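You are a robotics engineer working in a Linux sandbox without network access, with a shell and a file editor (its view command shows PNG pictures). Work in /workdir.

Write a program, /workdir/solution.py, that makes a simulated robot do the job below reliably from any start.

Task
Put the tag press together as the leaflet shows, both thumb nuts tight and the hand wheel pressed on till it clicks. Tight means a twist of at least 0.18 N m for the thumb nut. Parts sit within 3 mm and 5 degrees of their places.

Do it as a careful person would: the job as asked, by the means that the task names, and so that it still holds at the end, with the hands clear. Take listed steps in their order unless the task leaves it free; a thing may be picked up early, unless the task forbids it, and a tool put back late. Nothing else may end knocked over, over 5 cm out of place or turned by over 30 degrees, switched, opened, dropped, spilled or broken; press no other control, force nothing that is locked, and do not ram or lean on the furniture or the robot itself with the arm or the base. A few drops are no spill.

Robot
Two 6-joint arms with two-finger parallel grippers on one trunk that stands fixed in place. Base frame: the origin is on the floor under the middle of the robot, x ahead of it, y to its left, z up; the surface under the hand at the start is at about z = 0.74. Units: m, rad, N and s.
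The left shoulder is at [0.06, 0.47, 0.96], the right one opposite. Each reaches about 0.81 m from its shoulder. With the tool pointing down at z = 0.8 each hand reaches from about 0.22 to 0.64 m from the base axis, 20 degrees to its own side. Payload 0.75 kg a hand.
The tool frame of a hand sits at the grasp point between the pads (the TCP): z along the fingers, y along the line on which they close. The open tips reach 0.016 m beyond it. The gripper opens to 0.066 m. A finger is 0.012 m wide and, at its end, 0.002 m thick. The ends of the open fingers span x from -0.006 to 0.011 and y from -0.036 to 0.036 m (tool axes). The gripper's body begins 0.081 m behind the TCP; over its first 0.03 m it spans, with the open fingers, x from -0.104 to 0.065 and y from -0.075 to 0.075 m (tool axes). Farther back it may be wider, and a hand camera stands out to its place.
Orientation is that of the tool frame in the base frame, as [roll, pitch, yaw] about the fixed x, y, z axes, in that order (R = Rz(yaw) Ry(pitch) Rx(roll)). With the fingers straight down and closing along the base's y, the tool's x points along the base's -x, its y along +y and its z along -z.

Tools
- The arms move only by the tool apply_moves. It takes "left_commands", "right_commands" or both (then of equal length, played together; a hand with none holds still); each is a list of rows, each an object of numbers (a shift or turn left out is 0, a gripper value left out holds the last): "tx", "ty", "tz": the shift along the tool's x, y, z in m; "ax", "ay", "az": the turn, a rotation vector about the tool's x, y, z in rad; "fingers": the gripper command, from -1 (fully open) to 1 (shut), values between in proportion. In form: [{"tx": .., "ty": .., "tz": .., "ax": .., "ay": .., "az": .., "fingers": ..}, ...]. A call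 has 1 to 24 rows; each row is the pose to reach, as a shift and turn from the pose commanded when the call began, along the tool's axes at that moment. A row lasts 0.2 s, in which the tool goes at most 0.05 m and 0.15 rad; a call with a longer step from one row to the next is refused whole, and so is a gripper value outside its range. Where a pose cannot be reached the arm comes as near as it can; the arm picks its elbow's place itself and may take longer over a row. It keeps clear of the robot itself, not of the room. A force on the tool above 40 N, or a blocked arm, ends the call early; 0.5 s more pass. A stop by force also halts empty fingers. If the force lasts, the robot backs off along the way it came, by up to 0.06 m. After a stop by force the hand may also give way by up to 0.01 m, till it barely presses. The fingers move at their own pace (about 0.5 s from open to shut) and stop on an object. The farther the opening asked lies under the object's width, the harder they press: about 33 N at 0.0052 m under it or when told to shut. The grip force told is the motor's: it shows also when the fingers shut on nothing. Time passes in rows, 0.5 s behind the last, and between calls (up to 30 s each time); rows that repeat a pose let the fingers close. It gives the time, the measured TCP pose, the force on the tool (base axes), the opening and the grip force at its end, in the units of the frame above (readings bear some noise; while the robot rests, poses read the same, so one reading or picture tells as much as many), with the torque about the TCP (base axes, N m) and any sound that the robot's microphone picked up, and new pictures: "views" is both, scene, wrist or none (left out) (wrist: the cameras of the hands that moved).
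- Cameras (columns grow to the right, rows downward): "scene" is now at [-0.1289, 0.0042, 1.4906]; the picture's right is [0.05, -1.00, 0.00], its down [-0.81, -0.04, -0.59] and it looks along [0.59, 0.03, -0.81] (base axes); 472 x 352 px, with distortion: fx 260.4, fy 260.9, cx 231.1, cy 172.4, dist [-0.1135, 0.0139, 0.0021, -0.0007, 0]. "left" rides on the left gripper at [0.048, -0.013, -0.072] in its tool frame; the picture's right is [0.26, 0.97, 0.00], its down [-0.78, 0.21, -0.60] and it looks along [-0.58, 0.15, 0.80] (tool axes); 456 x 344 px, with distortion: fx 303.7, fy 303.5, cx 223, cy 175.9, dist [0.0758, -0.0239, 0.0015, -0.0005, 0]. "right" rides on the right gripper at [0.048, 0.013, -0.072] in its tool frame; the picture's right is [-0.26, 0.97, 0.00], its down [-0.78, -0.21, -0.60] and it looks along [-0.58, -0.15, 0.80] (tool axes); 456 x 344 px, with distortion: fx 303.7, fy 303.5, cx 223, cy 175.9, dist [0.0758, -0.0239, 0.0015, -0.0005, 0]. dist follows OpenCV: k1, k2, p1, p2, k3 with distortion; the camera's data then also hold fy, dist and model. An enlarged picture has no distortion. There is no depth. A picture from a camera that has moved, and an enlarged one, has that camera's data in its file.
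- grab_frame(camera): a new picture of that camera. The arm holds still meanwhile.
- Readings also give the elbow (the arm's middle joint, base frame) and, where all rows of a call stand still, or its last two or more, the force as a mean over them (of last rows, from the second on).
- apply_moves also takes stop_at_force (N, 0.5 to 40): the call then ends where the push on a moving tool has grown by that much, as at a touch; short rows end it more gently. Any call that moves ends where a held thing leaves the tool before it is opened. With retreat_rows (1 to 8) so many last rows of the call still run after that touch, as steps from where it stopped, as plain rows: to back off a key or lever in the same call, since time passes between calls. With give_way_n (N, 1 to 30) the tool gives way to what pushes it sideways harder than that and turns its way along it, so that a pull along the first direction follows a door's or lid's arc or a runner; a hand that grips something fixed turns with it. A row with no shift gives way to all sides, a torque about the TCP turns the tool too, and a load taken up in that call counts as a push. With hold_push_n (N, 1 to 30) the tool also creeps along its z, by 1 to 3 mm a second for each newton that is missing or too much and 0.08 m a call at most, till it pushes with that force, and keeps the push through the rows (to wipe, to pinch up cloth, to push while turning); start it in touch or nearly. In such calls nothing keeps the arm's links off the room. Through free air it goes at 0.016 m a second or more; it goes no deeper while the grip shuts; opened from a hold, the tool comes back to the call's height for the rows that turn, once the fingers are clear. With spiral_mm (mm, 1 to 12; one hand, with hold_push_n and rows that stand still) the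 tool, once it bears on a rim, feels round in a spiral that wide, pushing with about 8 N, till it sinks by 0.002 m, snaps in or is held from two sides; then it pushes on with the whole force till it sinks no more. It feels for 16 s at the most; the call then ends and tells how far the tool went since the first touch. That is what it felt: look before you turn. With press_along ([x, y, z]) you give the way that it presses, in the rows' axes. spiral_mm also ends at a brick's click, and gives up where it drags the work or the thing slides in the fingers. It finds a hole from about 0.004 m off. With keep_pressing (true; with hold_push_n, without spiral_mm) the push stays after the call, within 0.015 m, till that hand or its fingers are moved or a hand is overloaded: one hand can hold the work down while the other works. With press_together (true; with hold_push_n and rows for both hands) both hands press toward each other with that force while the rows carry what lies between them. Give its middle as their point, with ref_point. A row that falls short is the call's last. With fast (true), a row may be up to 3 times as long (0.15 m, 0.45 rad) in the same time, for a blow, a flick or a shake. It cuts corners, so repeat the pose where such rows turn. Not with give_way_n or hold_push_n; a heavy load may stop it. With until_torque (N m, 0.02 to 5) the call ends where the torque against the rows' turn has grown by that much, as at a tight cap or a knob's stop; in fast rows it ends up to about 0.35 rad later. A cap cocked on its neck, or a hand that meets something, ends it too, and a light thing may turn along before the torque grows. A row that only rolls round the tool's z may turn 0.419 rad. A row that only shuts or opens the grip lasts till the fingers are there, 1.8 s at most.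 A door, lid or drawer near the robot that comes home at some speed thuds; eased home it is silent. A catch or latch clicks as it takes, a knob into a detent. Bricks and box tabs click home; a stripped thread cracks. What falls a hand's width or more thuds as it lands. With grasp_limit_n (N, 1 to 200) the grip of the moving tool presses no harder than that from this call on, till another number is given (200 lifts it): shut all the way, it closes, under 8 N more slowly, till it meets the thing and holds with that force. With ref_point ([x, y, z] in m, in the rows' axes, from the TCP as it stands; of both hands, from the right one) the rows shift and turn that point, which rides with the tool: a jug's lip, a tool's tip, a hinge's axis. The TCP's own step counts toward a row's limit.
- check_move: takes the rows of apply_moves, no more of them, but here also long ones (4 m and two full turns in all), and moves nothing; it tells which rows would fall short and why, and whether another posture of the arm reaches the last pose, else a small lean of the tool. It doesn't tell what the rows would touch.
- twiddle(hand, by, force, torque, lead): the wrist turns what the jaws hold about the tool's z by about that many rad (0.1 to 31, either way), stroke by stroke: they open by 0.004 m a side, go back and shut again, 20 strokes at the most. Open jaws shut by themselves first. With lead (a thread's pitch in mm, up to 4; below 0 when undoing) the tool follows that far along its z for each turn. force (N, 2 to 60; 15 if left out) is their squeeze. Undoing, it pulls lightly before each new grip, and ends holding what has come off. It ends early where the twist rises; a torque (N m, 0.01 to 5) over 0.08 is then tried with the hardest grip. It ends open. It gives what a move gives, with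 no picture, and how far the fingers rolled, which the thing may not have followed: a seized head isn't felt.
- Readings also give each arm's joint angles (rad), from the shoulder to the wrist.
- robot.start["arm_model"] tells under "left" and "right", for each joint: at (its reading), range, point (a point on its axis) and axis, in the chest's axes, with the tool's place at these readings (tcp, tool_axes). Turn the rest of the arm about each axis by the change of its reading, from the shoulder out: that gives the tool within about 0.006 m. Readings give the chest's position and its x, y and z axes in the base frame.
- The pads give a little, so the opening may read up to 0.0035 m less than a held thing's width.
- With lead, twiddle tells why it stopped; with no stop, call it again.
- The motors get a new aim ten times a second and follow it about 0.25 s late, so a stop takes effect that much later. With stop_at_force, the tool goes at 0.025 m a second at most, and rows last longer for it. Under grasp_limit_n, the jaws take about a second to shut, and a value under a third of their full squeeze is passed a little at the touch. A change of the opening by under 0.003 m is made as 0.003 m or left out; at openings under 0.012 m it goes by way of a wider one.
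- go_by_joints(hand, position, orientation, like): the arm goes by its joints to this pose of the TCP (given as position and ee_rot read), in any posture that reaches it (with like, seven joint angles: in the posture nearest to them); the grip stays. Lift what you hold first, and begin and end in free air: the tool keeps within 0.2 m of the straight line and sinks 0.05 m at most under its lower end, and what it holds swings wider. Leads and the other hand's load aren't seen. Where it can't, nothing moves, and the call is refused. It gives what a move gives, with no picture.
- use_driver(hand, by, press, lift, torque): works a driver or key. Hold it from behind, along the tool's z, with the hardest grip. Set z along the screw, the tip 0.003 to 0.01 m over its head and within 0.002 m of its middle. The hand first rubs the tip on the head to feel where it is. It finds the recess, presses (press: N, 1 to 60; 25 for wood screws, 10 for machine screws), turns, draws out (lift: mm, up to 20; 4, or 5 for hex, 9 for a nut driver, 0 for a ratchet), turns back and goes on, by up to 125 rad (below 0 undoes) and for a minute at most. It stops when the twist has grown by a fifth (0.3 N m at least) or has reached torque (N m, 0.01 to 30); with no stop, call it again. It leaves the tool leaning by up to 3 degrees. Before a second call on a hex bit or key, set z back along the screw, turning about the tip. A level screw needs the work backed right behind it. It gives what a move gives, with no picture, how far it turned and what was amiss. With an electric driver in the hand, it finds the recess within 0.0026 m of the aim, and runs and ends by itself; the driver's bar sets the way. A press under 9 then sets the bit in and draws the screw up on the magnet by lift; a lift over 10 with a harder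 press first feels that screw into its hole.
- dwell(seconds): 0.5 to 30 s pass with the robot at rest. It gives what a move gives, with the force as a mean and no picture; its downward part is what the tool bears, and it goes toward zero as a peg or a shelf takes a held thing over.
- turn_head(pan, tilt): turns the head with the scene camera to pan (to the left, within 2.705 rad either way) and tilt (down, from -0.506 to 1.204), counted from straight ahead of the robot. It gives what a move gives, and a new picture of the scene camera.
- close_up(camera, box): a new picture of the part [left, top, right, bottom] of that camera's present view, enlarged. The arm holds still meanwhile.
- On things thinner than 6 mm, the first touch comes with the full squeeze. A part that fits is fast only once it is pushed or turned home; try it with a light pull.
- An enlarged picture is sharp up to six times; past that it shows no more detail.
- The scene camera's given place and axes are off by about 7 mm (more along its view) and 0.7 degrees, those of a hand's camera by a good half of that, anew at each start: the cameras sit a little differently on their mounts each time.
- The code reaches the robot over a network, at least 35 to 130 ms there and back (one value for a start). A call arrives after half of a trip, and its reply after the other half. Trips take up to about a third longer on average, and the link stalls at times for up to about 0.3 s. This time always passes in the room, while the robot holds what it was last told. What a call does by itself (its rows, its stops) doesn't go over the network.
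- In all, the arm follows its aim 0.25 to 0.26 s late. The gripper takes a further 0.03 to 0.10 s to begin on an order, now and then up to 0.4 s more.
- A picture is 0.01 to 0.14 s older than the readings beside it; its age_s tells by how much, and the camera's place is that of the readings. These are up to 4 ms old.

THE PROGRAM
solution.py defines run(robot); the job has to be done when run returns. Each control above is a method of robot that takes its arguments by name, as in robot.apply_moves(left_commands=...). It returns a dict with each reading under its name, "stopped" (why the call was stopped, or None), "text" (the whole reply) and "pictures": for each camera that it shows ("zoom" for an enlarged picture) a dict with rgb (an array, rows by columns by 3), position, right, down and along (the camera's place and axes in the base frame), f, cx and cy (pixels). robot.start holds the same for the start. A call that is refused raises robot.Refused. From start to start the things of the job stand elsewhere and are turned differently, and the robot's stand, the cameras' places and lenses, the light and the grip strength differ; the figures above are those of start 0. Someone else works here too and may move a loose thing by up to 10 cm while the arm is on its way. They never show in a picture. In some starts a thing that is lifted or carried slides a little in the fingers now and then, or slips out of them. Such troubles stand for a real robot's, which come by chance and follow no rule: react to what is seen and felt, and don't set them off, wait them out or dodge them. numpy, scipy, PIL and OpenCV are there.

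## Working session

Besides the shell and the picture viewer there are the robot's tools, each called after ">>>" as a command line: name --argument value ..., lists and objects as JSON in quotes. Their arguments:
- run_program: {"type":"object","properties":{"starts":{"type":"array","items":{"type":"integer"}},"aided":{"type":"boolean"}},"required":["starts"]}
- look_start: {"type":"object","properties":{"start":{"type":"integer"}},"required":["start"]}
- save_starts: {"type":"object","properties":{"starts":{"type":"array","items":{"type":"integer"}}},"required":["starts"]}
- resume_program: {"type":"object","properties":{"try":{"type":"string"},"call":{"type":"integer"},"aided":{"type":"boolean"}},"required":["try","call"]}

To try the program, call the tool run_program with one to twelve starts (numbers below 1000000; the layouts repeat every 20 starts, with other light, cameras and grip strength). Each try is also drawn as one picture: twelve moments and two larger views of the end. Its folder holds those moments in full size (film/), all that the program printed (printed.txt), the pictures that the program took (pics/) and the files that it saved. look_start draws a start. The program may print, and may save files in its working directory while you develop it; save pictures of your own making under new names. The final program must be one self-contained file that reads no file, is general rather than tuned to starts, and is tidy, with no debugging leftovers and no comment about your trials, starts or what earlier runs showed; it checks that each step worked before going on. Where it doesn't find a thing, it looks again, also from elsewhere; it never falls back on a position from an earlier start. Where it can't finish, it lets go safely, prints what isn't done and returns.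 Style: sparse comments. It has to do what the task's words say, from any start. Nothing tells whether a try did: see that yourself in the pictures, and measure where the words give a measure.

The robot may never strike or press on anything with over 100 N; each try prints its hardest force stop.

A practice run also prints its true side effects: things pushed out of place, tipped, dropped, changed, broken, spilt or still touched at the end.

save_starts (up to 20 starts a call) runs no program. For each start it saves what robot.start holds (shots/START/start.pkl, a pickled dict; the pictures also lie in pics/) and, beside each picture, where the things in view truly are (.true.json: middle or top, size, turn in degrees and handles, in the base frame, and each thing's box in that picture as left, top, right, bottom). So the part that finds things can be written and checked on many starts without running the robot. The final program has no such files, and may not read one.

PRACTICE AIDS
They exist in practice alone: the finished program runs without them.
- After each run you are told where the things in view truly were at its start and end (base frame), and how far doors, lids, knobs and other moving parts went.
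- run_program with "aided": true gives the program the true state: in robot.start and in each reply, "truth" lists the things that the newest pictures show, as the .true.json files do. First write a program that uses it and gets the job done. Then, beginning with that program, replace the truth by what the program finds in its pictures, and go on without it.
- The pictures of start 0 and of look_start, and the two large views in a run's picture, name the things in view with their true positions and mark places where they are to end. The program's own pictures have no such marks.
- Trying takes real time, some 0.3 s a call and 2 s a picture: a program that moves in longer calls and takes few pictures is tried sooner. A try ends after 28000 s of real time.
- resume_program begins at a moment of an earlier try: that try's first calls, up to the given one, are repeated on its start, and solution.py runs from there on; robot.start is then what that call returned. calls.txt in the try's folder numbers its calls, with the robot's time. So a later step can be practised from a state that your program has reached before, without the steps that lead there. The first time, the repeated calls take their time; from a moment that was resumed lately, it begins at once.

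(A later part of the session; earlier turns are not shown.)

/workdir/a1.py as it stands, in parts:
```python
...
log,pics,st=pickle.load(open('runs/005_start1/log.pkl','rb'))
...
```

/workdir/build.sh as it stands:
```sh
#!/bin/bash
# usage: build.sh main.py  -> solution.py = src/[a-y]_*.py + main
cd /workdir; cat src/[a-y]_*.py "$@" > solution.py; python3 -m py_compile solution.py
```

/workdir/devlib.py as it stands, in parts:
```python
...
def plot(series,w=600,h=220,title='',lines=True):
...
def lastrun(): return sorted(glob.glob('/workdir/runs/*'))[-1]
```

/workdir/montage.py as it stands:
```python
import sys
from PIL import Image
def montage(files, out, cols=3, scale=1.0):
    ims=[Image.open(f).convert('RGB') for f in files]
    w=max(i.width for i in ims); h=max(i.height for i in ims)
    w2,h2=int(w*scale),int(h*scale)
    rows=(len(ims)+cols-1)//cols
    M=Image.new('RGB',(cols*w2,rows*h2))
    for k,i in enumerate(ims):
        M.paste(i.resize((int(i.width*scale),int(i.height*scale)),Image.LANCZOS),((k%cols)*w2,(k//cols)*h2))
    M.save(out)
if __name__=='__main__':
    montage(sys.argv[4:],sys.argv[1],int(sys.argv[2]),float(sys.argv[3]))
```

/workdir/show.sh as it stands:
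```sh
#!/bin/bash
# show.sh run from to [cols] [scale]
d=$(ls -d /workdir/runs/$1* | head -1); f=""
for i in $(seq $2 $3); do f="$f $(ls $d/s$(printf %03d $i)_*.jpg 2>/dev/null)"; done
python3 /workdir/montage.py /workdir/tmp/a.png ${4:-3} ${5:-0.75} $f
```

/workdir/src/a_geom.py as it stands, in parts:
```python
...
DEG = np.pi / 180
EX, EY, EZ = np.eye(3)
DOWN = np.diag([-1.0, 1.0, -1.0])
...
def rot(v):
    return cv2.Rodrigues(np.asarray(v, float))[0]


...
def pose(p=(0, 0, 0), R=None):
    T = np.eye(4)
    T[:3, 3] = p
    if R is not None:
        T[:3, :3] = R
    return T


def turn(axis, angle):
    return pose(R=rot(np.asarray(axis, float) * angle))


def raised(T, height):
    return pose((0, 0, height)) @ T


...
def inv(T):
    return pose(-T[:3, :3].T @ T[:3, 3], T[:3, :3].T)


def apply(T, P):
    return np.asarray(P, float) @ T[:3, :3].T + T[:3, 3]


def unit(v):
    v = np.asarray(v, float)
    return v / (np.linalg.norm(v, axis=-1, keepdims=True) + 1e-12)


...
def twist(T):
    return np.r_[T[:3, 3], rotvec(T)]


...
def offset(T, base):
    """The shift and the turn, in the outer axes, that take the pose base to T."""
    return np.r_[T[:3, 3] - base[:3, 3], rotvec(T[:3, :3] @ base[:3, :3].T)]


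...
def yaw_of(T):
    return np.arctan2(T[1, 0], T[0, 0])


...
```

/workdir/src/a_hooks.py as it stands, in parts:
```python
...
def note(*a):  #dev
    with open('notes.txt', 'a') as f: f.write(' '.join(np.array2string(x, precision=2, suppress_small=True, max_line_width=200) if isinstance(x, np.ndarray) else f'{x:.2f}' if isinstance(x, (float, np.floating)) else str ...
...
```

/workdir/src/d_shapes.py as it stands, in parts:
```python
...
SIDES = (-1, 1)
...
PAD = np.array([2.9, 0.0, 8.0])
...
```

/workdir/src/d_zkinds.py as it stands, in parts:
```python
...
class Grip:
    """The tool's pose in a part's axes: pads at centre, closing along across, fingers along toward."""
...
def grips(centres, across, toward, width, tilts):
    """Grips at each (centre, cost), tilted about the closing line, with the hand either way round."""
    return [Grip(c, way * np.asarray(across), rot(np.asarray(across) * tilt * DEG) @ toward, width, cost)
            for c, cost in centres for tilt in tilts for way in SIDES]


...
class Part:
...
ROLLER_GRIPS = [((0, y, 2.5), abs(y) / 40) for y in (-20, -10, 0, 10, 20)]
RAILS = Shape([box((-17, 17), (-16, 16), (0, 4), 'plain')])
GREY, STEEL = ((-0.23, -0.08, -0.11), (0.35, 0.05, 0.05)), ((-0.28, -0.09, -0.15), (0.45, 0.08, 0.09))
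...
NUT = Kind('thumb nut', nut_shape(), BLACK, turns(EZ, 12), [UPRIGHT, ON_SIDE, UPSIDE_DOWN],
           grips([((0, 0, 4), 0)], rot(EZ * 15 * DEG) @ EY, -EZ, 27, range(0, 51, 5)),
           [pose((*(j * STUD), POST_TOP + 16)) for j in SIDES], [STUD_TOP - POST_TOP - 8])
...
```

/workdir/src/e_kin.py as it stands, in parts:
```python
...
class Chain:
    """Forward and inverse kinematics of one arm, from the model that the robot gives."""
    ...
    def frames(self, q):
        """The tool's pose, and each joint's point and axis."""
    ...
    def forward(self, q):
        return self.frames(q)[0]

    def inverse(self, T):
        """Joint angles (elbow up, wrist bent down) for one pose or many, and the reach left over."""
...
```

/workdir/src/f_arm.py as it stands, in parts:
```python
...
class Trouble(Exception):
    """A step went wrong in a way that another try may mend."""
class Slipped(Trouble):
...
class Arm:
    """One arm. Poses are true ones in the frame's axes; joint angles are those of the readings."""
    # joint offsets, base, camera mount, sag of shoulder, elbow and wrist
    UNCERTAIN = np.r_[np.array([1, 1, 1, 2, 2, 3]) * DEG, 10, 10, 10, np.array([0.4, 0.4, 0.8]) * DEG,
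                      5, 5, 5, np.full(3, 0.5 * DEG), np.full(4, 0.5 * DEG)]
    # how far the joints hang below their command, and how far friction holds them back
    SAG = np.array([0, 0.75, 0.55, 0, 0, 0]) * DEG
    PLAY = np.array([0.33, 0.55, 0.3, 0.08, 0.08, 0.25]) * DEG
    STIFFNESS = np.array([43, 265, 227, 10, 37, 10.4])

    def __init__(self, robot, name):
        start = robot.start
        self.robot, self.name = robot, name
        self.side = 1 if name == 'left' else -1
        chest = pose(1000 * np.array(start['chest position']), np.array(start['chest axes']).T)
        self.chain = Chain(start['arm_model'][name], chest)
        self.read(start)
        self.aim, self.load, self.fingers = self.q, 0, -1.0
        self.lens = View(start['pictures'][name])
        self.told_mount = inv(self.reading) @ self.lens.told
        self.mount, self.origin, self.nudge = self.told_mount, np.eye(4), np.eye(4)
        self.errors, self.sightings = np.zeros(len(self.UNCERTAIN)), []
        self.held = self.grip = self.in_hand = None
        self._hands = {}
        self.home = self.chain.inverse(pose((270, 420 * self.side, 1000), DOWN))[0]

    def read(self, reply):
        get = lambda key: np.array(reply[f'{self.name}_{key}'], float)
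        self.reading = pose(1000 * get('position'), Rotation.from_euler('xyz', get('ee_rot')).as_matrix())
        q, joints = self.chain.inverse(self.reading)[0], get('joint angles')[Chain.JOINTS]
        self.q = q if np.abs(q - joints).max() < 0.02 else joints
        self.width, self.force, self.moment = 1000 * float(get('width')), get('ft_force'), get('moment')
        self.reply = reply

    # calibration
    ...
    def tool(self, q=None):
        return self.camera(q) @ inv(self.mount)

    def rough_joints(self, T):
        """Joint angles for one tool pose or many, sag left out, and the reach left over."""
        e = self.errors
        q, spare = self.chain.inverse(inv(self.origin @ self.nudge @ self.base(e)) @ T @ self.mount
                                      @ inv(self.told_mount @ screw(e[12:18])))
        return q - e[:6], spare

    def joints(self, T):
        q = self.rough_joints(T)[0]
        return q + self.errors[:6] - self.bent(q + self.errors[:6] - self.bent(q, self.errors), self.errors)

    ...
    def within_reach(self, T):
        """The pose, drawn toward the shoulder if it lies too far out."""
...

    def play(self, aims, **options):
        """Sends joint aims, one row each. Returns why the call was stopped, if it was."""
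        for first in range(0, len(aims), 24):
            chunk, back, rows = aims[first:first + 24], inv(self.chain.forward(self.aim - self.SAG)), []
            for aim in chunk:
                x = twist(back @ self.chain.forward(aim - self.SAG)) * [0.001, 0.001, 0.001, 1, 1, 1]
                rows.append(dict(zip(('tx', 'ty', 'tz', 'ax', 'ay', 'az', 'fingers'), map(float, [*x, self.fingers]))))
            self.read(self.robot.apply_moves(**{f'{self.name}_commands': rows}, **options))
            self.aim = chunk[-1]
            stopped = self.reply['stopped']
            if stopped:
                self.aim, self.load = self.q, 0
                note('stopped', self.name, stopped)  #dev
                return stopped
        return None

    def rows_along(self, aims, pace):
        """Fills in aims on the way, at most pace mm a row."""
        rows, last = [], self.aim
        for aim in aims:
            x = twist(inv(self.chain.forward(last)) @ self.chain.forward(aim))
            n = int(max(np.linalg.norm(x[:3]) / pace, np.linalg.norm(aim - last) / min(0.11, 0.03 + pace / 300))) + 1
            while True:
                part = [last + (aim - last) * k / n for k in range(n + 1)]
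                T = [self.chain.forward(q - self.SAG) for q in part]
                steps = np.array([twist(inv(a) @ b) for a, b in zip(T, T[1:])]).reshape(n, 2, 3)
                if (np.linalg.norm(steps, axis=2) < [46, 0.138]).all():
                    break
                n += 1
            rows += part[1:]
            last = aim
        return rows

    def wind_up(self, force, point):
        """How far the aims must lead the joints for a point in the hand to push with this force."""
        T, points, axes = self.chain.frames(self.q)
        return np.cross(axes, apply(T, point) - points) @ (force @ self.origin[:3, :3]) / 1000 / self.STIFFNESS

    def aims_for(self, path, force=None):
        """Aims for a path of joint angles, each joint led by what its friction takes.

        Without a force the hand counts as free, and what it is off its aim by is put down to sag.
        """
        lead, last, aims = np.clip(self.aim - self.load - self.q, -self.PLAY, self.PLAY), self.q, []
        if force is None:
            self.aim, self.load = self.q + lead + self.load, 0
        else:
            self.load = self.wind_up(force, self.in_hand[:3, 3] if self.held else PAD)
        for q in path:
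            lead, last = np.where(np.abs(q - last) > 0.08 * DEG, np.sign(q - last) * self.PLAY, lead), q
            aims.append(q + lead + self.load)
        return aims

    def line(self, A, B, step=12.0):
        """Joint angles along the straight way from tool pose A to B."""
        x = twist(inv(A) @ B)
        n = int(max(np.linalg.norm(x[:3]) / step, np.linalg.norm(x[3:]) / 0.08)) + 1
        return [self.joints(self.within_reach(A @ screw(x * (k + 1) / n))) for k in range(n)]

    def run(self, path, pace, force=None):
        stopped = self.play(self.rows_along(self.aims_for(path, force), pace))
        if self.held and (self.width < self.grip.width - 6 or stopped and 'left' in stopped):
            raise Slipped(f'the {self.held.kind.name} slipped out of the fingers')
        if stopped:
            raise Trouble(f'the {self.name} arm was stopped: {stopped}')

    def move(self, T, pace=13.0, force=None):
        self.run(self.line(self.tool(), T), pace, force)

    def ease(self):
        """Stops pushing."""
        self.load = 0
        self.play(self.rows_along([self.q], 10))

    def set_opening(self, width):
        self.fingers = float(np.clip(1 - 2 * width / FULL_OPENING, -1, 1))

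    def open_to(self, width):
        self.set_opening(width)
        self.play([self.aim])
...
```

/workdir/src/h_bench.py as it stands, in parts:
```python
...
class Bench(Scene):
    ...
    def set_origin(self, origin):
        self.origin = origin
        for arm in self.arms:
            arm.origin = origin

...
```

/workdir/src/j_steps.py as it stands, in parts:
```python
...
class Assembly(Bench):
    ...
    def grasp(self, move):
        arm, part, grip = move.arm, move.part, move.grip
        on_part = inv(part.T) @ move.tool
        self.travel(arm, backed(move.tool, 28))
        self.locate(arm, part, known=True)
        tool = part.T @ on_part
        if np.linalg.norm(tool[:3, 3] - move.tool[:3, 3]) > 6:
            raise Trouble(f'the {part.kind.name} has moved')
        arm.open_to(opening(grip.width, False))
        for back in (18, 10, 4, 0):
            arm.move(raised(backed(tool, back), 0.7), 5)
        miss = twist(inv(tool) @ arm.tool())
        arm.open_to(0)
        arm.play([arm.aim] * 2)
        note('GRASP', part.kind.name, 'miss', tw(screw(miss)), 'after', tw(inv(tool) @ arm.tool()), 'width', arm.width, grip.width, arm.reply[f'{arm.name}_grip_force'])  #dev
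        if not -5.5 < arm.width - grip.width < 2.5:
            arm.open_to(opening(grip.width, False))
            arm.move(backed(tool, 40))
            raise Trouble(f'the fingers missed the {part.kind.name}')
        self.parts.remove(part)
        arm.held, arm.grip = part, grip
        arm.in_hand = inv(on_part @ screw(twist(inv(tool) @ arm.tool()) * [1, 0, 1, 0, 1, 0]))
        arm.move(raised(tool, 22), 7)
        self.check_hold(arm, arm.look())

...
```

```bash
cd /workdir && python3 - <<'E'
from devlib import *
for r in ('005','007','008','009'):
    L=pickle.load(open(glob.glob(f'runs/{r}*/log.pkl')[0],'rb'))
    print(r,type(L),len(L)); e=L[0] if not isinstance(L,dict) else L
    print(type(e), (list(e.keys()) if isinstance(e,dict) else [type(x) for x in e]) if not isinstance(e,np.ndarray) else e.shape)
E
sed -n '/^def run/,$p' runs/009_start1/solution.py; ls a*.py
```

```text
005 <class 'tuple'> 3
<class 'list'> [<class 'dict'>, <class 'dict'>, <class 'dict'>, <class 'dict'>, <class 'dict'>, <class 'dict'>, <class 'dict'>, <class 'dict'>, <class 'dict'>, <class 'dict'>, <class 'dict'>, <class 'dict'>, <class 'dict'>, <class 'dict'>, <class 'dict'>, <class 'dict'>, <class 'dict'>, <class 'dict'>, <class 'dict'>, <class 'dict'>, <class 'dict'>, <class 'dict'>, <class 'dict'>, <class 'dict'>, <class 'dict'>, <class 'dict'>, <class 'dict'>, <class 'dict'>, <class 'dict'>, <class 'dict'>, <class 'dict'>, <class 'dict'>, <class 'dict'>, <class 'dict'>, <class 'dict'>, <class 'dict'>, <class 'dict'>, <class 'dict'>, <class 'dict'>, <class 'dict'>, <class 'dict'>, <class 'dict'>, <class 'dict'>, <class 'dict'>, <class 'dict'>, <class 'dict'>, <class 'dict'>, <class 'dict'>, <class 'dict'>, <class 'dict'>, <class 'dict'>, <class 'dict'>, <class 'dict'>, <class 'dict'>,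 <class 'dict'>, <class 'dict'>, <class 'dict'>, <class 'dict'>, <class 'dict'>, <class 'dict'>, <class 'dict'>, <class 'dict'>, <class 'dict'>, <class 'dict'>, <class 'dict'>, <class 'dict'>, <class 'dict'>, <class 'dict'>, <class 'dict'>, <class 'dict'>, <class 'dict'>, <class 'dict'>, <class 'dict'>, <class 'dict'>, <class 'dict'>, <class 'dict'>, <class 'dict'>, <class 'dict'>, <class 'dict'>, <class 'dict'>, <class 'dict'>, <class 'dict'>, <class 'dict'>, <class 'dict'>, <class 'dict'>, <class 'dict'>, <class 'dict'>, <class 'dict'>, <class 'dict'>, <class 'dict'>, <class 'dict'>, <class 'dict'>, <class 'dict'>, <class 'dict'>, <class 'dict'>, <class 'dict'>, <class 'dict'>, <class 'dict'>, <class 'dict'>, <class 'dict'>, <class 'dict'>, <class 'dict'>, <class 'dict'>, <class 'dict'>, <class 'dict'>, <class 'dict'>, <class 'dict'>, <class 'dict'>, <class 'dict'>, <class 'dict'>, <class 'dict'>, <class 'dict'>, <class 'dict'>, <class 'dict'>, <class 'dict'>, <class 'dict'>, <class 'dict'>, <class 'dict'>, <class 'dict'>, <class 'dict'>, <class 'dict'>, <class 'dict'>, <class 'dict'>, <class 'dict'>, <class 'dict'>, <class 'dict'>, <class 'dict'>, <class 'dict'>, <class 'dict'>, <class 'dict'>, <class 'dict'>, <class 'dict'>, <class 'dict'>, <class 'dict'>, <class 'dict'>, <class 'dict'>, <class 'dict'>, <class 'dict'>, <class 'dict'>, <class 'dict'>, <class 'dict'>, <class 'dict'>, <class 'dict'>, <class 'dict'>, <class 'dict'>, <class 'dict'>, <class 'dict'>, <class 'dict'>, <class 'dict'>, <class 'dict'>, <class 'dict'>, <class 'dict'>]
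007 <class 'list'> 216
<class 'tuple'> [<class 'int'>, <class 'int'>, <class 'numpy.ndarray'>, <class 'numpy.ndarray'>, <class 'numpy.ndarray'>, <class 'numpy.ndarray'>, <class 'numpy.ndarray'>, <class 'NoneType'>]
008 <class 'list'> 129
<class 'tuple'> [<class 'str'>, <class 'numpy.ndarray'>, <class 'numpy.ndarray'>, <class 'numpy.ndarray'>, <class 'numpy.ndarray'>, <class 'numpy.ndarray'>, <class 'numpy.ndarray'>, <class 'NoneType'>]
009 <class 'list'> 320
<class 'tuple'> [<class 'str'>, <class 'int'>, <class 'numpy.ndarray'>]
def run(robot):
    rng=np.random.default_rng(0); out=[]
    D=lambda p,yaw=0,pitch=0:pose(p,rot(EZ*yaw*DEG)@rot(EY*pitch*DEG)@DOWN)
    L,R=Arm(robot,'left'),Arm(robot,'right')
    ALL=np.ones(6,bool)
    for a in (L,R): a.ld=np.zeros(6); a.hold=0
    play(L,L.joints(D((300,400,980))),ALL)
    a=R; k=0
    while k<40:
        T=D(np.array((430,-60,900))+rng.uniform(-1,1,3)*[40,40,10],rng.uniform(-10,30),rng.uniform(-40,-15))
        if a.rough_joints(pose((0,0,60))@T)[1]<10: continue
        pol='ABCD'[k%4]; k+=1
        play(a,a.joints(pose((0,0,60))@T),ALL); play(a,a.joints(pose((0,0,25))@T),ALL)
        for i,h in enumerate((15,9,5,5,5,5,2,-1)):
            U=pose((0,0,h))@T; now=a.tool(); e=np.r_[U[:3,3]-now[:3,3],rotvec(U@inv(now))]; J=jac(a,a.q)
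            dq=np.linalg.solve(J,e)
            if pol=='A': play(a,a.q+np.linalg.solve(J,np.r_[e[:3],e[3:]*0.5]),~ALL)
            elif pol=='B': play(a,a.q+dq,ALL)
            else:
                W=1/np.r_[.15,.15,.6,np.ones(3)*0.6*DEG]
                free=ALL.copy()
                for _ in range(3):
                    dq=np.zeros(6); dq[free]=np.linalg.lstsq((J*W[:,None])[:,free],e*W,rcond=None)[0]
                    stuck=(np.abs(np.sign(dq)*PLAY-a.ld)>0.3*DEG)&(np.abs(dq)<np.array([.15,.2,.3,0,0,.4])*DEG*(1 if pol=='C' else 2))
                    free&=~stuck
                dq=np.zeros(6); dq[free]=np.linalg.lstsq((J*W[:,None])[:,free],e*W,rcond=None)[0]
                play(a,a.q+dq,ALL)
            now=a.tool(); out.append((pol,i,np.r_[now[:3,3]-U[:3,3],rotvec(now@inv(U))/DEG]))
    pickle.dump(out,open('log.pkl','wb'))
a1.py
a10.py
a19.py
a19b.py
a19c.py
a2.py
a3.py
a4.py
a5.py
a6.py
a7.py
a8.py
a9.py
```

```bash
cd /workdir && sed -n '/^def run/,$p' runs/005_start1/solution.py | head -50; cat a1.py | head -24; python3 - <<'E'
import pickle
L=pickle.load(open('/workdir/runs/005_start1/log.pkl','rb'))
print([type(x) for x in L], L[0][3].keys())
E
```

```text
def run(robot):
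    b=B(robot); rng=np.random.default_rng(0)
    D=lambda p,yaw=0,pitch=0:pose(p,rot(EZ*yaw*DEG)@rot(EY*pitch*DEG)@DOWN)
    b.go('left',D((300,300,980)))
    for h,c in (('right',(380,-150,930)),):
        T0=D(c); ch=b.ch[h]; q0=ch.inverse(T0)
        b.go(h,T0)
        for j in range(6):
            for a in [2,4,6,6.2,6.4,6.6,6,5.5,5,4.5,4,3.5,3,2,0]:
                q=q0.copy(); q[j]+=a*DEG*(-1 if j in(1,2) else 1)
                b.go(h,ch.forward(q),tag=f'j{j}')
        for k in range(3): b.go(h,T0,hold=4,tag='hold')
        for k in range(40):
            b.go(h,D(np.array(c)+rng.uniform(-1,1,3)*[70,100,30],rng.uniform(0,90),rng.uniform(-30,0)),tag='rand')
    for h,p in (('right',(330,-330,800)),('left',(230,380,820))):
        b.go(h,D((p[0],p[1],950))); 
    for f in (-1,-0.5,0,0.5,1):
        b.go('left',b.cmd['left'],f=f,hold=2); b.go('right',b.cmd['right'],f=f,hold=2)
        b.pic('left',tag='own'); b.pic('right',tag='own')
    b.go('left',D((330,150,960),-90,-35),f=-1)
    for yaw in (0,45,90,135):
        b.go('right',D((330,-70,920),yaw),f=-0.2)
        b.pic('left',tag='side'); b.pic('scene',[180,90,300,180],tag='side')
    pickle.dump((b.log,b.pics,{k:v for k,v in robot.start.items()}),open('log.pkl','wb'))
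from devlib import *
log,pics,st=pickle.load(open('runs/005_start1/log.pkl','rb'))
h='right'; ch=Chain(st['arm_model'][h],pose(1000*np.array(st['chest position'])))
E=[l for l in log if l['h']==h and l['tag']]
qc=np.array([ch.inverse(l['cmd']) for l in E]); q=np.array([ch.inverse(l['T']) for l in E])
tau=np.array([ch.jacobian(a).T@np.r_[np.array(l['r'][h+'_ft_force'])/1000,l['r'][h+'_moment']] for a,l in zip(q,E)])
ims=[];n=np.arange(len(E))
for j in range(6):
    m=np.array([l['tag']==f'j{j}' for l in E])
    ims+=[plot([(qc[m,j]/DEG,(q-qc)[m,j]/DEG)],w=450,title=f'j{j} q-qc vs qc'),plot([(n,(q-qc)[:,j]/DEG),(n,np.sign(np.diff(qc[:,j],prepend=0).round(3))*0.1,0)],w=900),plot([((q-qc)[:,j]/DEG,tau[:,j])],w=450,lines=False,title='tau vs q-qc')]
cv2.imwrite('tmp/a.png',np.vstack([np.hstack(ims[3*j:3*j+3]) for j in range(6)])[:,:,::-1])
[<class 'list'>, <class 'list'>, <class 'dict'>] dict_keys(['h', 'cmd', 'T', 'tag', 'r'])
```

```bash
cd /workdir && cat > a19d.py <<'E'
from devlib import *
log,pics,st=pickle.load(open('runs/005_start1/log.pkl','rb'))
h='right'; ch=Chain(st['arm_model'][h],pose(1000*np.array(st['chest position'])))
E=[l for l in log if l['h']==h and l['tag']=='rand' or l['h']==h and l['tag'] and l['tag'][0]=='j']
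qc=np.array([ch.inverse(l['cmd'])[0] for l in E]); q=np.array([ch.inverse(l['T'])[0] for l in E])
lag=qc-q; dq=np.diff(q,axis=0,prepend=q[:1])
def feats(a,F,M):
    T,p,ax=ch.frames(a); Jv=np.cross(ax,T[:3,3]-p)/1000; Jw=np.cross(ax,p[4]-p)/1000
    return -Jv@F,-Jw@F,-ax@M
X=[feats(a,np.array(l['r'][h+'_ft_force']),np.array(l['r'][h+'_moment'])) for a,l in zip(q,E)]
fv,fw,m=[np.array([x[i] for x in X]) for i in range(3)]
ims=[]
for j in range(6):
    ims.append(np.hstack([plot([(lag[:,j]/DEG,y[:,j])],w=380,h=170,lines=False,title=f'j{j} {t} vs lag') for y,t in((fv,'tcp'),(fw,'wrist'),(m,'moment'))]+[plot([(np.clip(dq[:,j]/DEG,-3,3),lag[:,j]/DEG)],w=380,h=170,lines=False,title='lag vs dq')]))
cv2.imwrite('tmp/a.png',np.vstack(ims)[:,:,::-1])
E
python3 a19d.py
```

```text
(no output)
```

View /workdir/tmp/a.png

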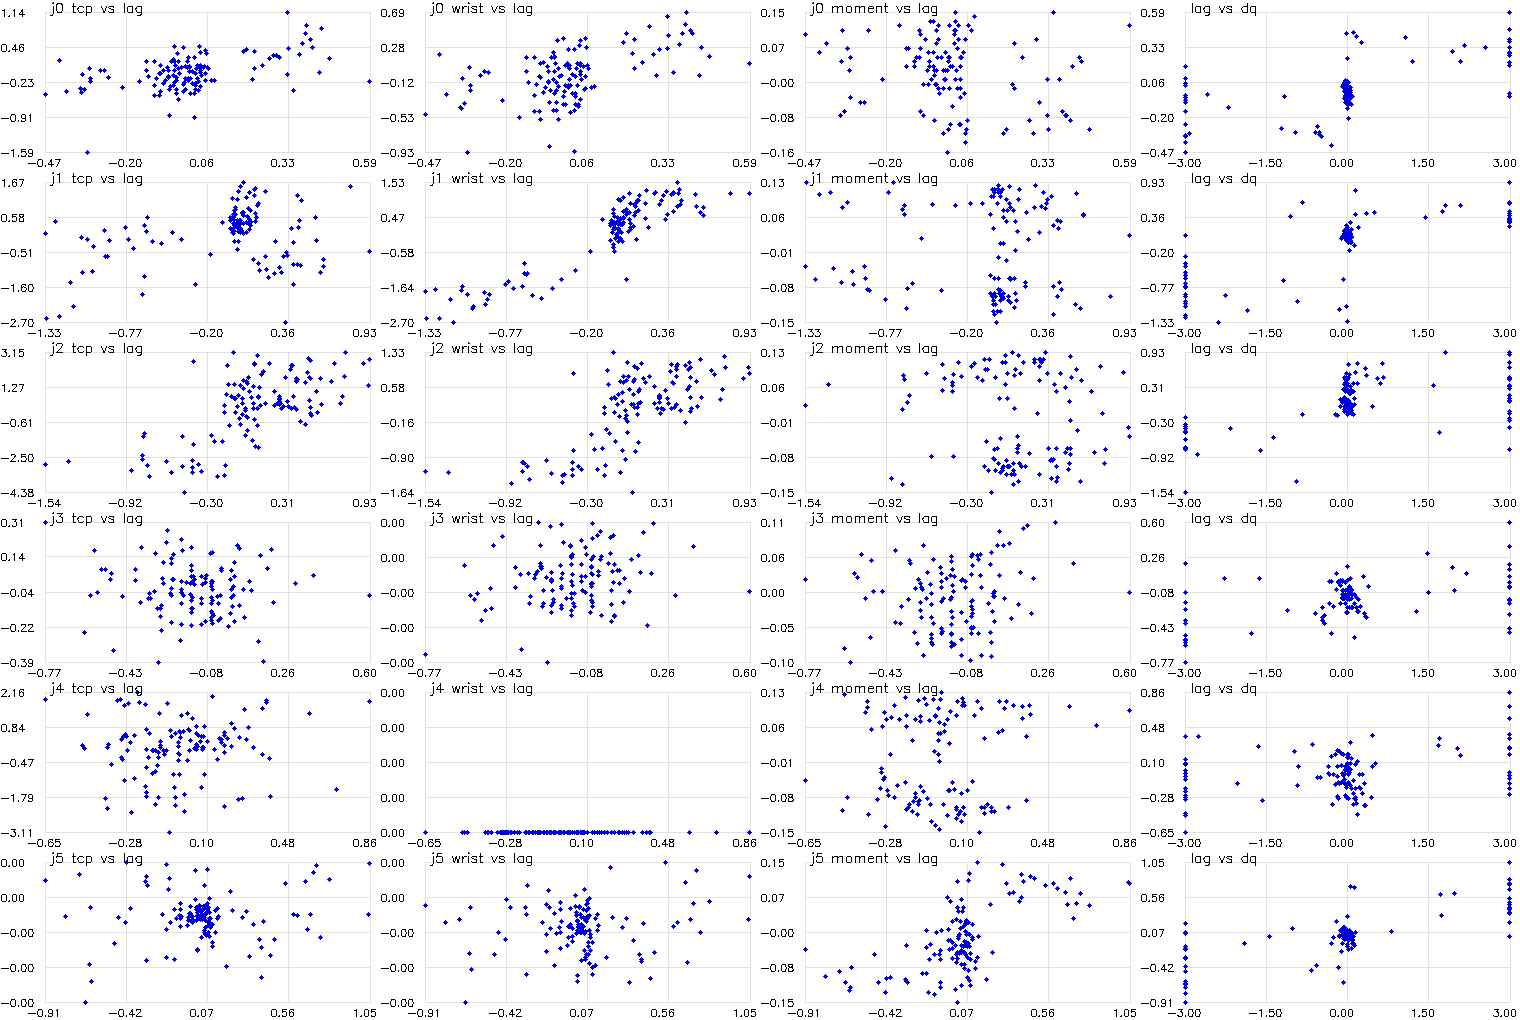

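```bash
cd /workdir && cat > a19e.py <<'E'
from devlib import *
L=pickle.load(open('runs/019_start1/log.pkl','rb'))
class R: start=pickle.load(open('shots/1/start.pkl','rb'))
for name in('right','left'):
    arm=Arm(R,name); F=arm.chain.forward
    E=[e for e in L if e['arm']==name]
    C=F(E[0]['q0']); grp=0
    for e in E:
        T,p,a=arm.chain.frames(e['q']); Jv=np.cross(a,T[:3,3]-p)/1000; Jw=np.cross(a,p[4]-p)/1000
        m=e['tau']-Jv@e['mean']; e['t6']=-np.r_[(Jw@e['mean'])[:3],m[3:]]
        C=C@inv(F(e['a0']-arm.SAG))@F(e['aim']-arm.SAG); e['x']=offset(C,T); e['J']=np.c_[Jv*1000,a].T
        grp+=e['tag']=='travel'; e['g']=grp
    E=[e for e in E if e['g']<4]
    W=np.r_[1,1,1,100,100,100]
    A=np.vstack([np.c_[e['J']*e['t6'],np.kron(np.eye(3)[e['g']-1],np.eye(6))]*W[:,None] for e in E]); b=np.concatenate([e['x']*W for e in E])
    c=np.linalg.lstsq(A,b,rcond=None)[0]; r=((b-A@c).reshape(-1,6)/W)*[1,1,1,57.3,57.3,57.3]
    print(name,'K',1/c[:6],'\n bias',c[6:].reshape(3,6)*[1,1,1,57.3,57.3,57.3],'\n resid',r.std(0),'diff/1.4',np.diff(r,axis=0).std(0)/1.41)
    for j in range(6):
        print('  tau',j,[f"{np.mean(v):.2f}+-{np.std(v):.2f}" for s in(1,-1) for v in [[e['t6'][j] for e in E if (e['q'][j]-e['q0'][j])*s>0.3*DEG]]])
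    if name=='right':
        for e,x in list(zip(E,r))[:22]: print(e['tag'].ljust(7),x,'move',offset(F(e['q']),F(e['q0']))*[1,1,1,57.3,57.3,57.3])
E
python3 a19e.py
```

```text
right K [ 71.37 139.3  131.58 205.88  32.91  17.27] 
 bias [[ 0.72  0.47  2.53  0.39 -0.52  0.03]
 [ 0.63  1.33  4.37  0.73 -0.37 -0.01]
 [ 1.63  0.59 -0.93 -0.08 -0.19  0.  ]] 
 resid [0.84 0.87 0.79 0.15 0.15 0.18] diff/1.4 [0.76 0.8  0.71 0.15 0.15 0.15]
  tau 0 ['0.30+-0.15', '-0.35+-0.10']
  tau 1 ['0.96+-0.62', '-1.51+-1.13']
  tau 2 ['0.69+-0.35', '-1.03+-0.26']
  tau 3 ['0.03+-0.06', '-0.05+-0.06']
  tau 4 ['0.07+-0.05', '-0.07+-0.09']
  tau 5 ['0.08+-0.06', '-0.10+-0.05']
travel  [ 2.1  -1.94  0.35  0.28 -0.06 -0.12] move [ 117.6    80.4  -145.6     0.17   -0.11   -0.47]
down12  [-0.52 -0.05  0.08 -0.13 -0.01 -0.31] move [ -9.7  -13.3  -16.    -2.39   3.91  -0.07]
down9   [-0.7  -0.04  0.41 -0.03 -0.08  0.03] move [17.9  21.3   4.3   5.74 -6.35 -0.4 ]
down4   [-0.44  0.5  -0.27 -0.13  0.04 -0.06] move [ 5.3  -0.4  -1.1  -0.18 -1.6   0.75]
down6   [ 0.13  0.8  -1.25 -0.01  0.01 -0.12] move [-7.1  -4.9  -9.9  -1.61  2.23 -0.07]
down3   [ 0.69 -0.13 -0.85  0.09  0.    0.03] move [-4.   -2.7  -9.4  -1.1   1.38 -0.2 ]
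down9   [-0.68  0.26 -0.31 -0.16 -0.13  0.05] move [ 0.8  -3.   -6.1  -0.63 -0.4   0.7 ]
side    [0.44 0.53 0.33 0.   0.14 0.16] move [ 4.5   8.8   0.3   2.53 -1.31 -0.88]
side    [ 0.62  0.44 -1.1  -0.13  0.13  0.12] move [ -9.7  -17.5   -3.8   -4.42   3.09   0.68]
side    [-1.22  0.95  0.58  0.22  0.08  0.24] move [12.2  22.   11.4   5.52 -3.54 -0.43]
side    [-0.62  1.13 -1.48 -0.08  0.27  0.23] move [-19.2  -25.3  -15.1   -7.29   4.63   0.31]
up11    [-1.56 -0.36 -0.43  0.15 -0.02  0.22] move [14.6  21.7  20.7   5.93 -3.87  0.06]
down9   [ 1.42 -1.31  0.45  0.13  0.01 -0.1 ] move [ -7.8   -9.4  -14.6   -2.26   2.11  -0.01]
up      [-0.07 -0.72 -0.33  0.01  0.   -0.27] move [ 6.    4.2  43.3   1.91 -1.25 -0.29]
down12  [ 0.84  0.4   0.41  0.13 -0.22 -0.15] move [-2.9   0.7  -6.8  -0.29  0.29 -0.36]
down9   [-0.04 -0.62  0.54 -0.18 -0.2  -0.14] move [  3.    -2.4  -13.6   -1.21  -0.4    0.4 ]
down4   [ 0.34 -0.75  1.02  0.17  0.22 -0.24] move [-3.5   1.5  -6.6   0.53  0.8  -0.07]
down6   [-0.18 -0.16  0.6   0.08  0.01 -0.15] move [ 9.6   8.4  -0.2   2.81 -2.41 -0.06]
down3   [ 1.13 -0.62 -0.44  0.05  0.14 -0.01] move [-3.3  -4.4  -4.2  -1.09  0.92 -0.03]
down9   [ 0.92 -0.3  -0.92 -0.07  0.07 -0.01] move [ 3.6   5.4  -3.7   1.49 -1.09 -0.12]
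side    [ 0.43 -0.75 -1.18 -0.21  0.15  0.17] move [-5.4  -9.4  -7.2  -2.92  1.96  0.1 ]
side    [-1.92  2.48  0.15  0.09 -0.04  0.22] move [-2.2  -2.1  -1.3  -0.58  0.52 -0.  ]
left K [ 75.52 140.07 135.71 103.25  41.46  20.27] 
 bias [[-0.81 -1.37  6.03 -1.07 -0.26  0.01]
 [-0.38 -2.23  9.53 -1.4  -0.17  0.04]
 [-0.21 -2.    0.67 -0.55  0.05  0.03]] 
 resid [0.9  0.93 0.85 0.15 0.15 0.17] diff/1.4 [0.81 0.81 0.88 0.15 0.16 0.16]
  tau 0 ['0.25+-0.12', '-0.23+-0.13']
  tau 1 ['1.07+-0.36', '-1.78+-0.95']
  tau 2 ['0.54+-0.40', '-0.79+-0.42']
  tau 3 ['0.05+-0.06', '-0.04+-0.06']
  tau 4 ['0.05+-0.08', '-0.09+-0.06']
  tau 5 ['0.06+-0.07', '-0.08+-0.05']
```

```bash
cd /workdir && for r in 016_start1 012_start4 015_start4; do awk '/=====/{k=$2" "$3; n=0} /feed .* False/{n++; if(n<=2) print k, $0}' runs/$r/notes.txt | sed -E 's/ +/ /g' | cut -c1-110; done | head -40; python3 - <<'E'
import pickle
st=pickle.load(open('/workdir/shots/1/start.pkl','rb'))
print([k for k in st if 'force' in k])
E
```

```text
forked bearing feed 80.50 False [-0.2 -0.12 75.06 -0.32 0.47 -0.4 ] [ 8.9 8.9 -0.6]
forked bearing feed 71.50 False [ 0.18 0.1 71.87 -0.1 0.06 -0.08] [ 8.7 9.7 -1.4]
forked bearing feed 80.50 False [-2.13 0.7 76.12 0.3 -0. -0.07] [ 2.2 -2.9 3.7]
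forked bearing feed 71.50 False [-0.97 0.42 74.84 0.01 -0.13 0.33] [-7.4 11.9 3.8]
black roller feed 70.50 False [-0.68 2.52 65.22 0.49 0.54 0.34] [-7.4 12.2 -0.8]
black roller feed 61.50 False [-1.25 -0.81 57.92 0.25 -0.08 0.04] [0.7 1. 1.1]
bed plate feed 52.50 False [-1.83 2.03 48.8 0.43 0.01 0.34] [-4.7 13.4 0.7]
bed plate feed 43.50 False [-0.17 -1.09 43.09 -0.15 0.03 -0.12] [-1.7 4.4 1.9]
steel roller feed 34.50 False [-1.65 0.1 34.85 -0.21 0.12 -0.12] [-6.2 9.5 -1.6]
steel roller feed 25.50 False [-0.85 -1.29 26.23 -0.22 0.06 -0.11] [-6.1 8.7 -1.2]
brass block feed 25.00 False [-1.62 -1.35 19.28 -0.8 0.47 -0.1 ] [-4.7 -2.7 1.3]
brass block feed 16.00 False [-0.14 0.96 15.28 0.17 0.11 -0.13] [5.2 5.1 0.7]
brass block feed 16.00 False [-0.59 0.05 18.62 -0.29 0.03 -0.28] [5.3 7.8 6.5]
brass block feed 13.50 False [-0.44 0.13 18.52 0.14 -0.5 -0.16] [-2.3 1.7 14.3]
bridge feed 26.00 False [-1.39 -0.46 27.27 0.27 0.07 0.09] [1.3 2. 0. ]
bridge feed 17.00 False [-0.66 -1.46 18.7 0.02 -0.32 -0.01] [1.2 1.3 0.8]
['left_ft_force', 'left_grip_force', 'right_ft_force', 'right_grip_force']
```

```bash
cd /workdir
python3 - <<'E'
import re
p='/workdir/src/f_arm.py'; s=open(p).read()
s=s.replace('''    # how far the joints hang below their command, and how far friction holds them back
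    SAG = np.array([0, 0.75, 0.55, 0, 0, 0]) * DEG
    PLAY = np.array([0.33, 0.55, 0.3, 0.08, 0.08, 0.25]) * DEG
    STIFFNESS = np.array([43, 265, 227, 10, 37, 10.4])
''','''    # how far the joints hang below their command, and how far friction holds them back either way
    SAG = np.array([0, 0.5, 0.3, 0, 0, 0]) * DEG
    PLAY = np.array([[-0.24, -0.8, -0.4, -0.04, -0.12, -0.28], [0.24, 0.42, 0.28, 0.04, 0.12, 0.28]]) * DEG
    STIFFNESS = np.array([72, 140, 133, 36, 36, 18])
''')
s=s.replace("self.aim, self.load, self.fingers = self.q, 0, -1.0","self.aim, self.play_range, self.fingers = self.q, self.PLAY.copy(), -1.0")
s=s.replace('''        self.width, self.force, self.moment = 1000 * float(get('width')), get('ft_force'), get('moment')
        self.reply = reply
''','''        self.width, self.moment, self.reply = 1000 * float(get('width')), get('moment'), reply
        self.force = get('mean force' if f'{self.name}_mean force' in reply else 'ft_force')
''')
a=s.index("    def play(self"); b=s.index("    def rows_along")
s=s[:a]+'''    def tension(self):
        """How far the motors' aims lead the joints, going by the force that they report."""
        _, points, axes = self.chain.frames(self.q)
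        torque = np.r_[np.cross(axes[:3], points[4] - points[:3]) @ self.force / 1000, axes[3:] @ self.moment]
        return -torque / self.STIFFNESS * [1, 1, 1, 0.3, 1, 1]

    def play(self, aims, free=False, **options):
        """Sends joint aims, one row each, and lets the arm settle. Returns why the call was stopped, if it was."""
        aims, start = list(aims) + [aims[-1]] * 3, self.aim
        for end in range((len(aims) - 1) % 24 + 1, len(aims) + 1, 24):
            back, rows = inv(self.chain.forward(self.aim - self.SAG)), []
            for aim in aims[max(end - 24, 0):end]:
                x = twist(back @ self.chain.forward(aim - self.SAG)) * [0.001, 0.001, 0.001, 1, 1, 1]
                rows.append(dict(zip(('tx', 'ty', 'tz', 'ax', 'ay', 'az', 'fingers'), map(float, [*x, self.fingers]))))
            self.read(self.robot.apply_moves(**{f'{self.name}_commands': rows}, **options))
            self.aim = aims[end - 1]
            if self.reply['stopped']:
                self.aim = self.q + self.tension()
                note('stopped', self.name, self.reply['stopped'])  #dev
                return self.reply['stopped']
        trust = min(0.4 + 2 * np.abs(self.aim - start)[:5].max(), 1) * np.repeat([1, free], 3)
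        self.aim = self.aim + trust * (self.q + self.tension() - self.aim)
        return None

'''+s[b:]
a=s.index("    def aims_for"); b=s.index("    def line")
s=s[:a]+'''    def aims_for(self, path, force=None):
        """Aims for a path of joint angles, each joint led by what its friction and the force take."""
        lead, last, aims = np.clip(self.aim - self.q, *self.play_range), self.q, []
        load = 0 if force is None else self.wind_up(force, self.in_hand[:3, 3] if self.held else PAD)
        for q in path:
            moves = np.abs(q - last) > 0.08 * DEG
            lead, last = np.where(moves, np.where(q < last, *self.play_range), lead), np.where(moves, q, last)
            aims.append(q + lead + load)
        return aims

'''+s[b:]
a=s.index("    def run("); b=s.index("    def set_opening")
s=s[:a]+'''    def run(self, path, pace, force=None):
        """Follows a path of joint angles. Without a force it lies in free air, and teaches the joints' friction."""
        last = path[-1] - ([self.q] + path)[-2]
        stopped = self.play(self.rows_along(self.aims_for(path, force), pace), force is None)
        if self.held and (self.width < self.grip.width - 6 or stopped and 'left' in stopped):
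            raise Slipped(f'the {self.held.kind.name} slipped out of the fingers')
        if stopped:
            raise Trouble(f'the {self.name} arm was stopped: {stopped}')
        if force is None:
            felt = np.clip(self.tension(), 2 * self.PLAY[0], 2 * self.PLAY[1])
            self.play_range += 0.2 * (np.outer(SIDES, last) > 0.5 * DEG) * (felt - self.play_range)

    def move(self, T, pace=13.0, force=None):
        self.run(self.line(self.tool(), T), pace, force)

    def ease(self):
        """Stops pushing."""
        self.play(self.rows_along([self.q + self.play_range.mean(0)], 10))

'''+s[b:]
open(p,'w').write(s)
E
cat > exp/s2.py <<'E'


def run(robot):
    rng = np.random.default_rng(1)
    log = []
    arms = Arm(robot, 'left'), Arm(robot, 'right')
    arms[0].run([arms[0].home], 40)
    arm = arms[1]; s = -1
    def go(T, pace, tag, path=None):
        q0 = arm.q
        arm.run(path, pace) if path else arm.move(T, pace)
        log.append(dict(tag=tag, err=offset(arm.tool(), T), w=arm.tension(), pr=arm.play_range.copy(), dq=arm.q - q0, want=arm.joints(T) - q0))
    for spot, tilt in (((430, 90 * s, 960), 0), ((400, -40 * s, 960), 30), ((330, 250 * s, 950), 10)):
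        out = unit((np.array(spot) - arm.chain.shoulder) * [1, 1, 0])
        T = pose(spot, rot(np.cross(out, EZ) * tilt * DEG) @ DOWN)
        go(T, 30, 'travel')
        for rep in range(2):
            z = 0
            for d in (12, 9, 4, 6, 3, 9):
                z -= d; go(raised(T, z), 4, f'down{d}')
            for k in range(4):
                go(pose((*rng.normal(0, 1.5, 2), z)) @ T, 4, 'side')
            go(raised(T, z + 11), 4, 'up11'); go(raised(T, z + 2), 4, 'down9r'); go(T, 8, 'up')
        for a in (-60, 60, -60, 0):
            c = apply(T, PAD); a0 = yaw_of(arm.tool() @ inv(T))
            U = [pose(c) @ turn(EZ, b) @ pose(-c) @ T for b in np.linspace(a0, a * DEG, 16)[1:]]
            go(U[-1], 30, 'roll', [arm.joints(arm.within_reach(u)) for u in U])
            go(U[-1], 4, 'again')
    pickle.dump(log, open('log.pkl', 'wb'))
E
cat > a20.py <<'E'
from devlib import *
E=pickle.load(open(lastrun()+'/log.pkl','rb'))
for tag in dict.fromkeys(e['tag'] for e in E):
    X=np.array([e['err'] for e in E if e['tag']==tag])*[1,1,1,57,57,57]; print('  ',tag.ljust(7),len(X),X.mean(0),X.std(0))
print(E[-1]['pr']/DEG)
E
./build.sh exp/s2.py
```

```text
(no output)
```

>>> run_program --starts '[1]'

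```text
start 1: the program ran to its end; ended at 271 s after 115 calls; force stops 0; side effects: none; picture: runs/020_start1/film.png
truly, at the start (base frame, m): forked bearing middle [0.366, 0.05, 0.772], turned 28.0 degrees; brass pressure block middle [0.474, -0.292, 0.755], turned 138.0 degrees; forked bearing middle [0.344, 0.156, 0.772], turned 52.0 degrees; brass pressure block middle [0.384, -0.317, 0.755], turned -168.0 degrees; black roller middle [0.415, 0.115, 0.76], turned 0.0 degrees; steel roller middle [0.475, 0.105, 0.76], turned 1.0 degrees; press bed plate middle [0.54, 0.122, 0.76], turned 0.0 degrees; press bridge middle [0.538, -0.22, 0.76], turned -90.0 degrees; thumb nut middle [0.317, -0.298, 0.754], turned 127.0 degrees; thumb nut middle [0.325, -0.232, 0.754], turned 172.0 degrees; hand wheel middle [0.317, -0.108, 0.76], turned -110.0 degrees; tag press frame middle [0.45, -0.06, 0.807], turned -90.0 degrees; tag press board middle [0.44, -0.06, 0.748], turned -90.0 degrees; tea towel middle [0.643, 0.377, 0.762], its own corners [[0.779, 0.391, 0.741], [0.659, 0.439, 0.741], [0.516, 0.293, 0.741], [0.623, 0.431, 0.77]], 20% lying open; tag press leaflet middle [0.702, -0.048, 0.873], turned -90.0 degrees
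truly, at the end (base frame, m): forked bearing middle [0.366, 0.05, 0.772], turned 28.0 degrees; brass pressure block middle [0.474, -0.292, 0.755], turned 138.0 degrees; forked bearing middle [0.344, 0.156, 0.772], turned 52.0 degrees; brass pressure block middle [0.384, -0.317, 0.755], turned -168.0 degrees; black roller middle [0.415, 0.115, 0.76], turned 0.0 degrees; steel roller middle [0.475, 0.105, 0.76], turned 1.0 degrees; press bed plate middle [0.54, 0.122, 0.76], turned 0.0 degrees; press bridge middle [0.538, -0.22, 0.76], turned -90.0 degrees; thumb nut middle [0.317, -0.298, 0.754], turned 127.0 degrees; thumb nut middle [0.325, -0.232, 0.754], turned 172.0 degrees; hand wheel middle [0.317, -0.108, 0.76], turned -110.0 degrees; tag press frame middle [0.45, -0.06, 0.807], turned -90.0 degrees; tag press board middle [0.44, -0.06, 0.748], turned -90.0 degrees; tag press leaflet middle [0.702, -0.048, 0.873], turned -90.0 degrees; tea towel middle [0.643, 0.377, 0.762], its own corners [[0.779, 0.391, 0.741], [0.659, 0.439, 0.741], [0.516, 0.293, 0.741], [0.623, 0.431, 0.77]], 20% lying open
```

```bash
cd /workdir; python3 a20.py
```

```text
   travel  3 [-0.22  0.82  1.44  0.25 -0.23  0.  ] [1.02 1.18 3.41 0.6  0.16 0.18]
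   down12  6 [ 0.32  0.16 -0.68  0.04  0.03  0.06] [0.98 0.51 1.38 0.15 0.22 0.32]
   down9   12 [ 0.3   0.12  0.21  0.06 -0.06  0.03] [0.82 0.43 0.98 0.17 0.2  0.12]
   down4   6 [ 0.17 -0.16  0.12  0.04  0.01 -0.03] [0.9  0.67 0.33 0.11 0.16 0.18]
   down6   6 [ 0.55  0.19  0.88  0.02 -0.08 -0.03] [0.21 0.41 0.74 0.08 0.19 0.14]
   down3   6 [ 0.18  0.19  0.37 -0.01  0.11 -0.  ] [0.56 0.65 1.19 0.23 0.21 0.13]
   side    24 [-0.32 -0.23 -0.08 -0.07  0.06 -0.01] [0.63 0.86 1.29 0.18 0.16 0.18]
   up11    6 [-0.5  -0.09 -0.73 -0.04  0.1  -0.05] [1.37 0.46 1.3  0.22 0.2  0.11]
   down9r  6 [ 0.03  0.39 -0.35  0.13 -0.07 -0.06] [0.98 0.97 1.5  0.19 0.15 0.11]
   up      6 [-0.58 -0.31 -0.8  -0.13  0.04  0.01] [1.08 0.87 0.95 0.12 0.09 0.25]
   roll    12 [-0.18 -0.09 -0.16 -0.01  0.06 -0.07] [0.72 0.66 1.16 0.22 0.16 0.26]
   again   12 [ 0.27  0.45  0.73  0.13 -0.09  0.01] [0.7  0.77 1.09 0.23 0.08 0.14]
[[-0.25 -0.68 -0.44 -0.02 -0.19 -0.27]
 [ 0.27  0.36  0.41  0.02  0.16  0.3 ]]
```

```bash
cd /workdir && python3 - <<'E'
p='/workdir/src/f_arm.py'; s=open(p).read()
s=s.replace("list(aims) + [aims[-1]] * 3","list(aims) + [aims[-1]] * 2")
s=s.replace("min(0.11, 0.03 + pace / 300)","min(0.135, 0.03 + pace / 300)")
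open(p,'w').write(s)
p='/workdir/src/j_steps.py'; s=open(p).read()
s=s.replace("        arm.play([arm.aim] * 2)\n","")
open(p,'w').write(s)
p='/workdir/src/i_plan.py'; s=open(p).read()
s+='''

def best_sweep(bench, nut):
    """The hand, and its poses 10 degrees apart, that make the longest easy stroke on a nut."""
    best = -np.inf, None, None
    for arm in bench.arms:
        for tilt in range(-45, 46, 5):
            grip = Grip((0, 0, NUT_GRIP), FLATS, rot(FLATS * tilt * DEG) @ -EZ, 27).T
            tools = np.array([nut.T @ turn(EZ, -a * DEG) @ grip for a in range(0, 720, 10)])
            strain = np.maximum(arm.strain(tools), arm.strain(raised(tools, 20)))
            smooth = np.abs(np.diff(arm.rough_joints(tools)[0], axis=0)).max(1) < 30 * DEG
            for first in range(0, 36, 3):
                for last in range(first + 6, first + 34, 3):
                    if smooth[first:last].all() and strain[first:last + 1].max() < 5:
                        merit = np.log(last - first) - abs(tilt) / 60 - strain[first:last + 1].max() / 8
                        if merit > best[0]:
                            best = merit, arm, tools[first:last + 1]
    return best[1:]
'''
open(p,'w').write(s)
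p='/workdir/src/d_zkinds.py'; s=open(p).read()
s=s.replace("grips([((0, 0, 4), 0)], rot(EZ * 15 * DEG) @ EY, -EZ, 27, range(0, 51, 5))","grips([((0, 0, NUT_GRIP), 0)], FLATS, -EZ, 27, range(0, 51, 5))")
s=s.replace("RAILS = Shape","FLATS, NUT_GRIP, PITCH, THREAD = rot(EZ * 15 * DEG) @ EY, 5.5, 1.25, 7.0\nRAILS = Shape")
open(p,'w').write(s)
E
cat > t_sweep.py <<'E'
from devlib import *
class R: start=pickle.load(open('shots/1/start.pkl','rb'))
b=Bench(R)
for x in (400,450,500):
  for y in (-60,-10,40,90):
    b.set_origin(inv(pose((x,y,746))))
    out=[]
    for T in NUT.seats:
        arm,tools=best_sweep(b,Part(NUT,T))
        out.append(None if arm is None else (arm.name,10*(len(tools)-1),round(np.arccos(-tools[0][2,2])/DEG),round(arm.strain(tools).max(),1)))
    print(x,y,out)
E
time python3 t_sweep.py
```

```text
400 -60 [('right', 300, 0, np.float64(0.8)), ('right', 300, 0, np.float64(0.0))]
400 -10 [('left', 300, 0, np.float64(0.7)), ('right', 300, 0, np.float64(0.2))]
400 40 [('left', 300, 0, np.float64(0.3)), ('right', 120, 15, np.float64(0.8))]
400 90 [('left', 300, 0, np.float64(0.0)), ('left', 300, 0, np.float64(0.2))]
450 -60 [('right', 180, 5, np.float64(3.7)), ('right', 300, 0, np.float64(0.1))]
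450 -10 [('left', 300, 0, np.float64(1.4)), ('right', 180, 5, np.float64(3.3))]
450 40 [('left', 300, 0, np.float64(0.0)), ('right', 120, 35, np.float64(1.6))]
450 90 [('left', 300, 0, np.float64(0.1)), ('left', 120, 15, np.float64(0.4))]
500 -60 [('right', 120, 35, np.float64(0.8)), ('right', 120, 15, np.float64(0.6))]
500 -10 [('left', 120, 25, np.float64(0.6)), ('right', 120, 35, np.float64(1.3))]
500 40 [('left', 300, 0, np.float64(1.2)), ('right', 60, 30, np.float64(0.6))]
500 90 [('left', 300, 0, np.float64(0.4)), ('left', 120, 40, np.float64(1.2))]
real	0m3.567s
user	0m3.531s
sys	0m0.181s
```

```bash
cd /workdir && ./show.sh 017 4 9 3 0.75
```

```text
(no output)
```

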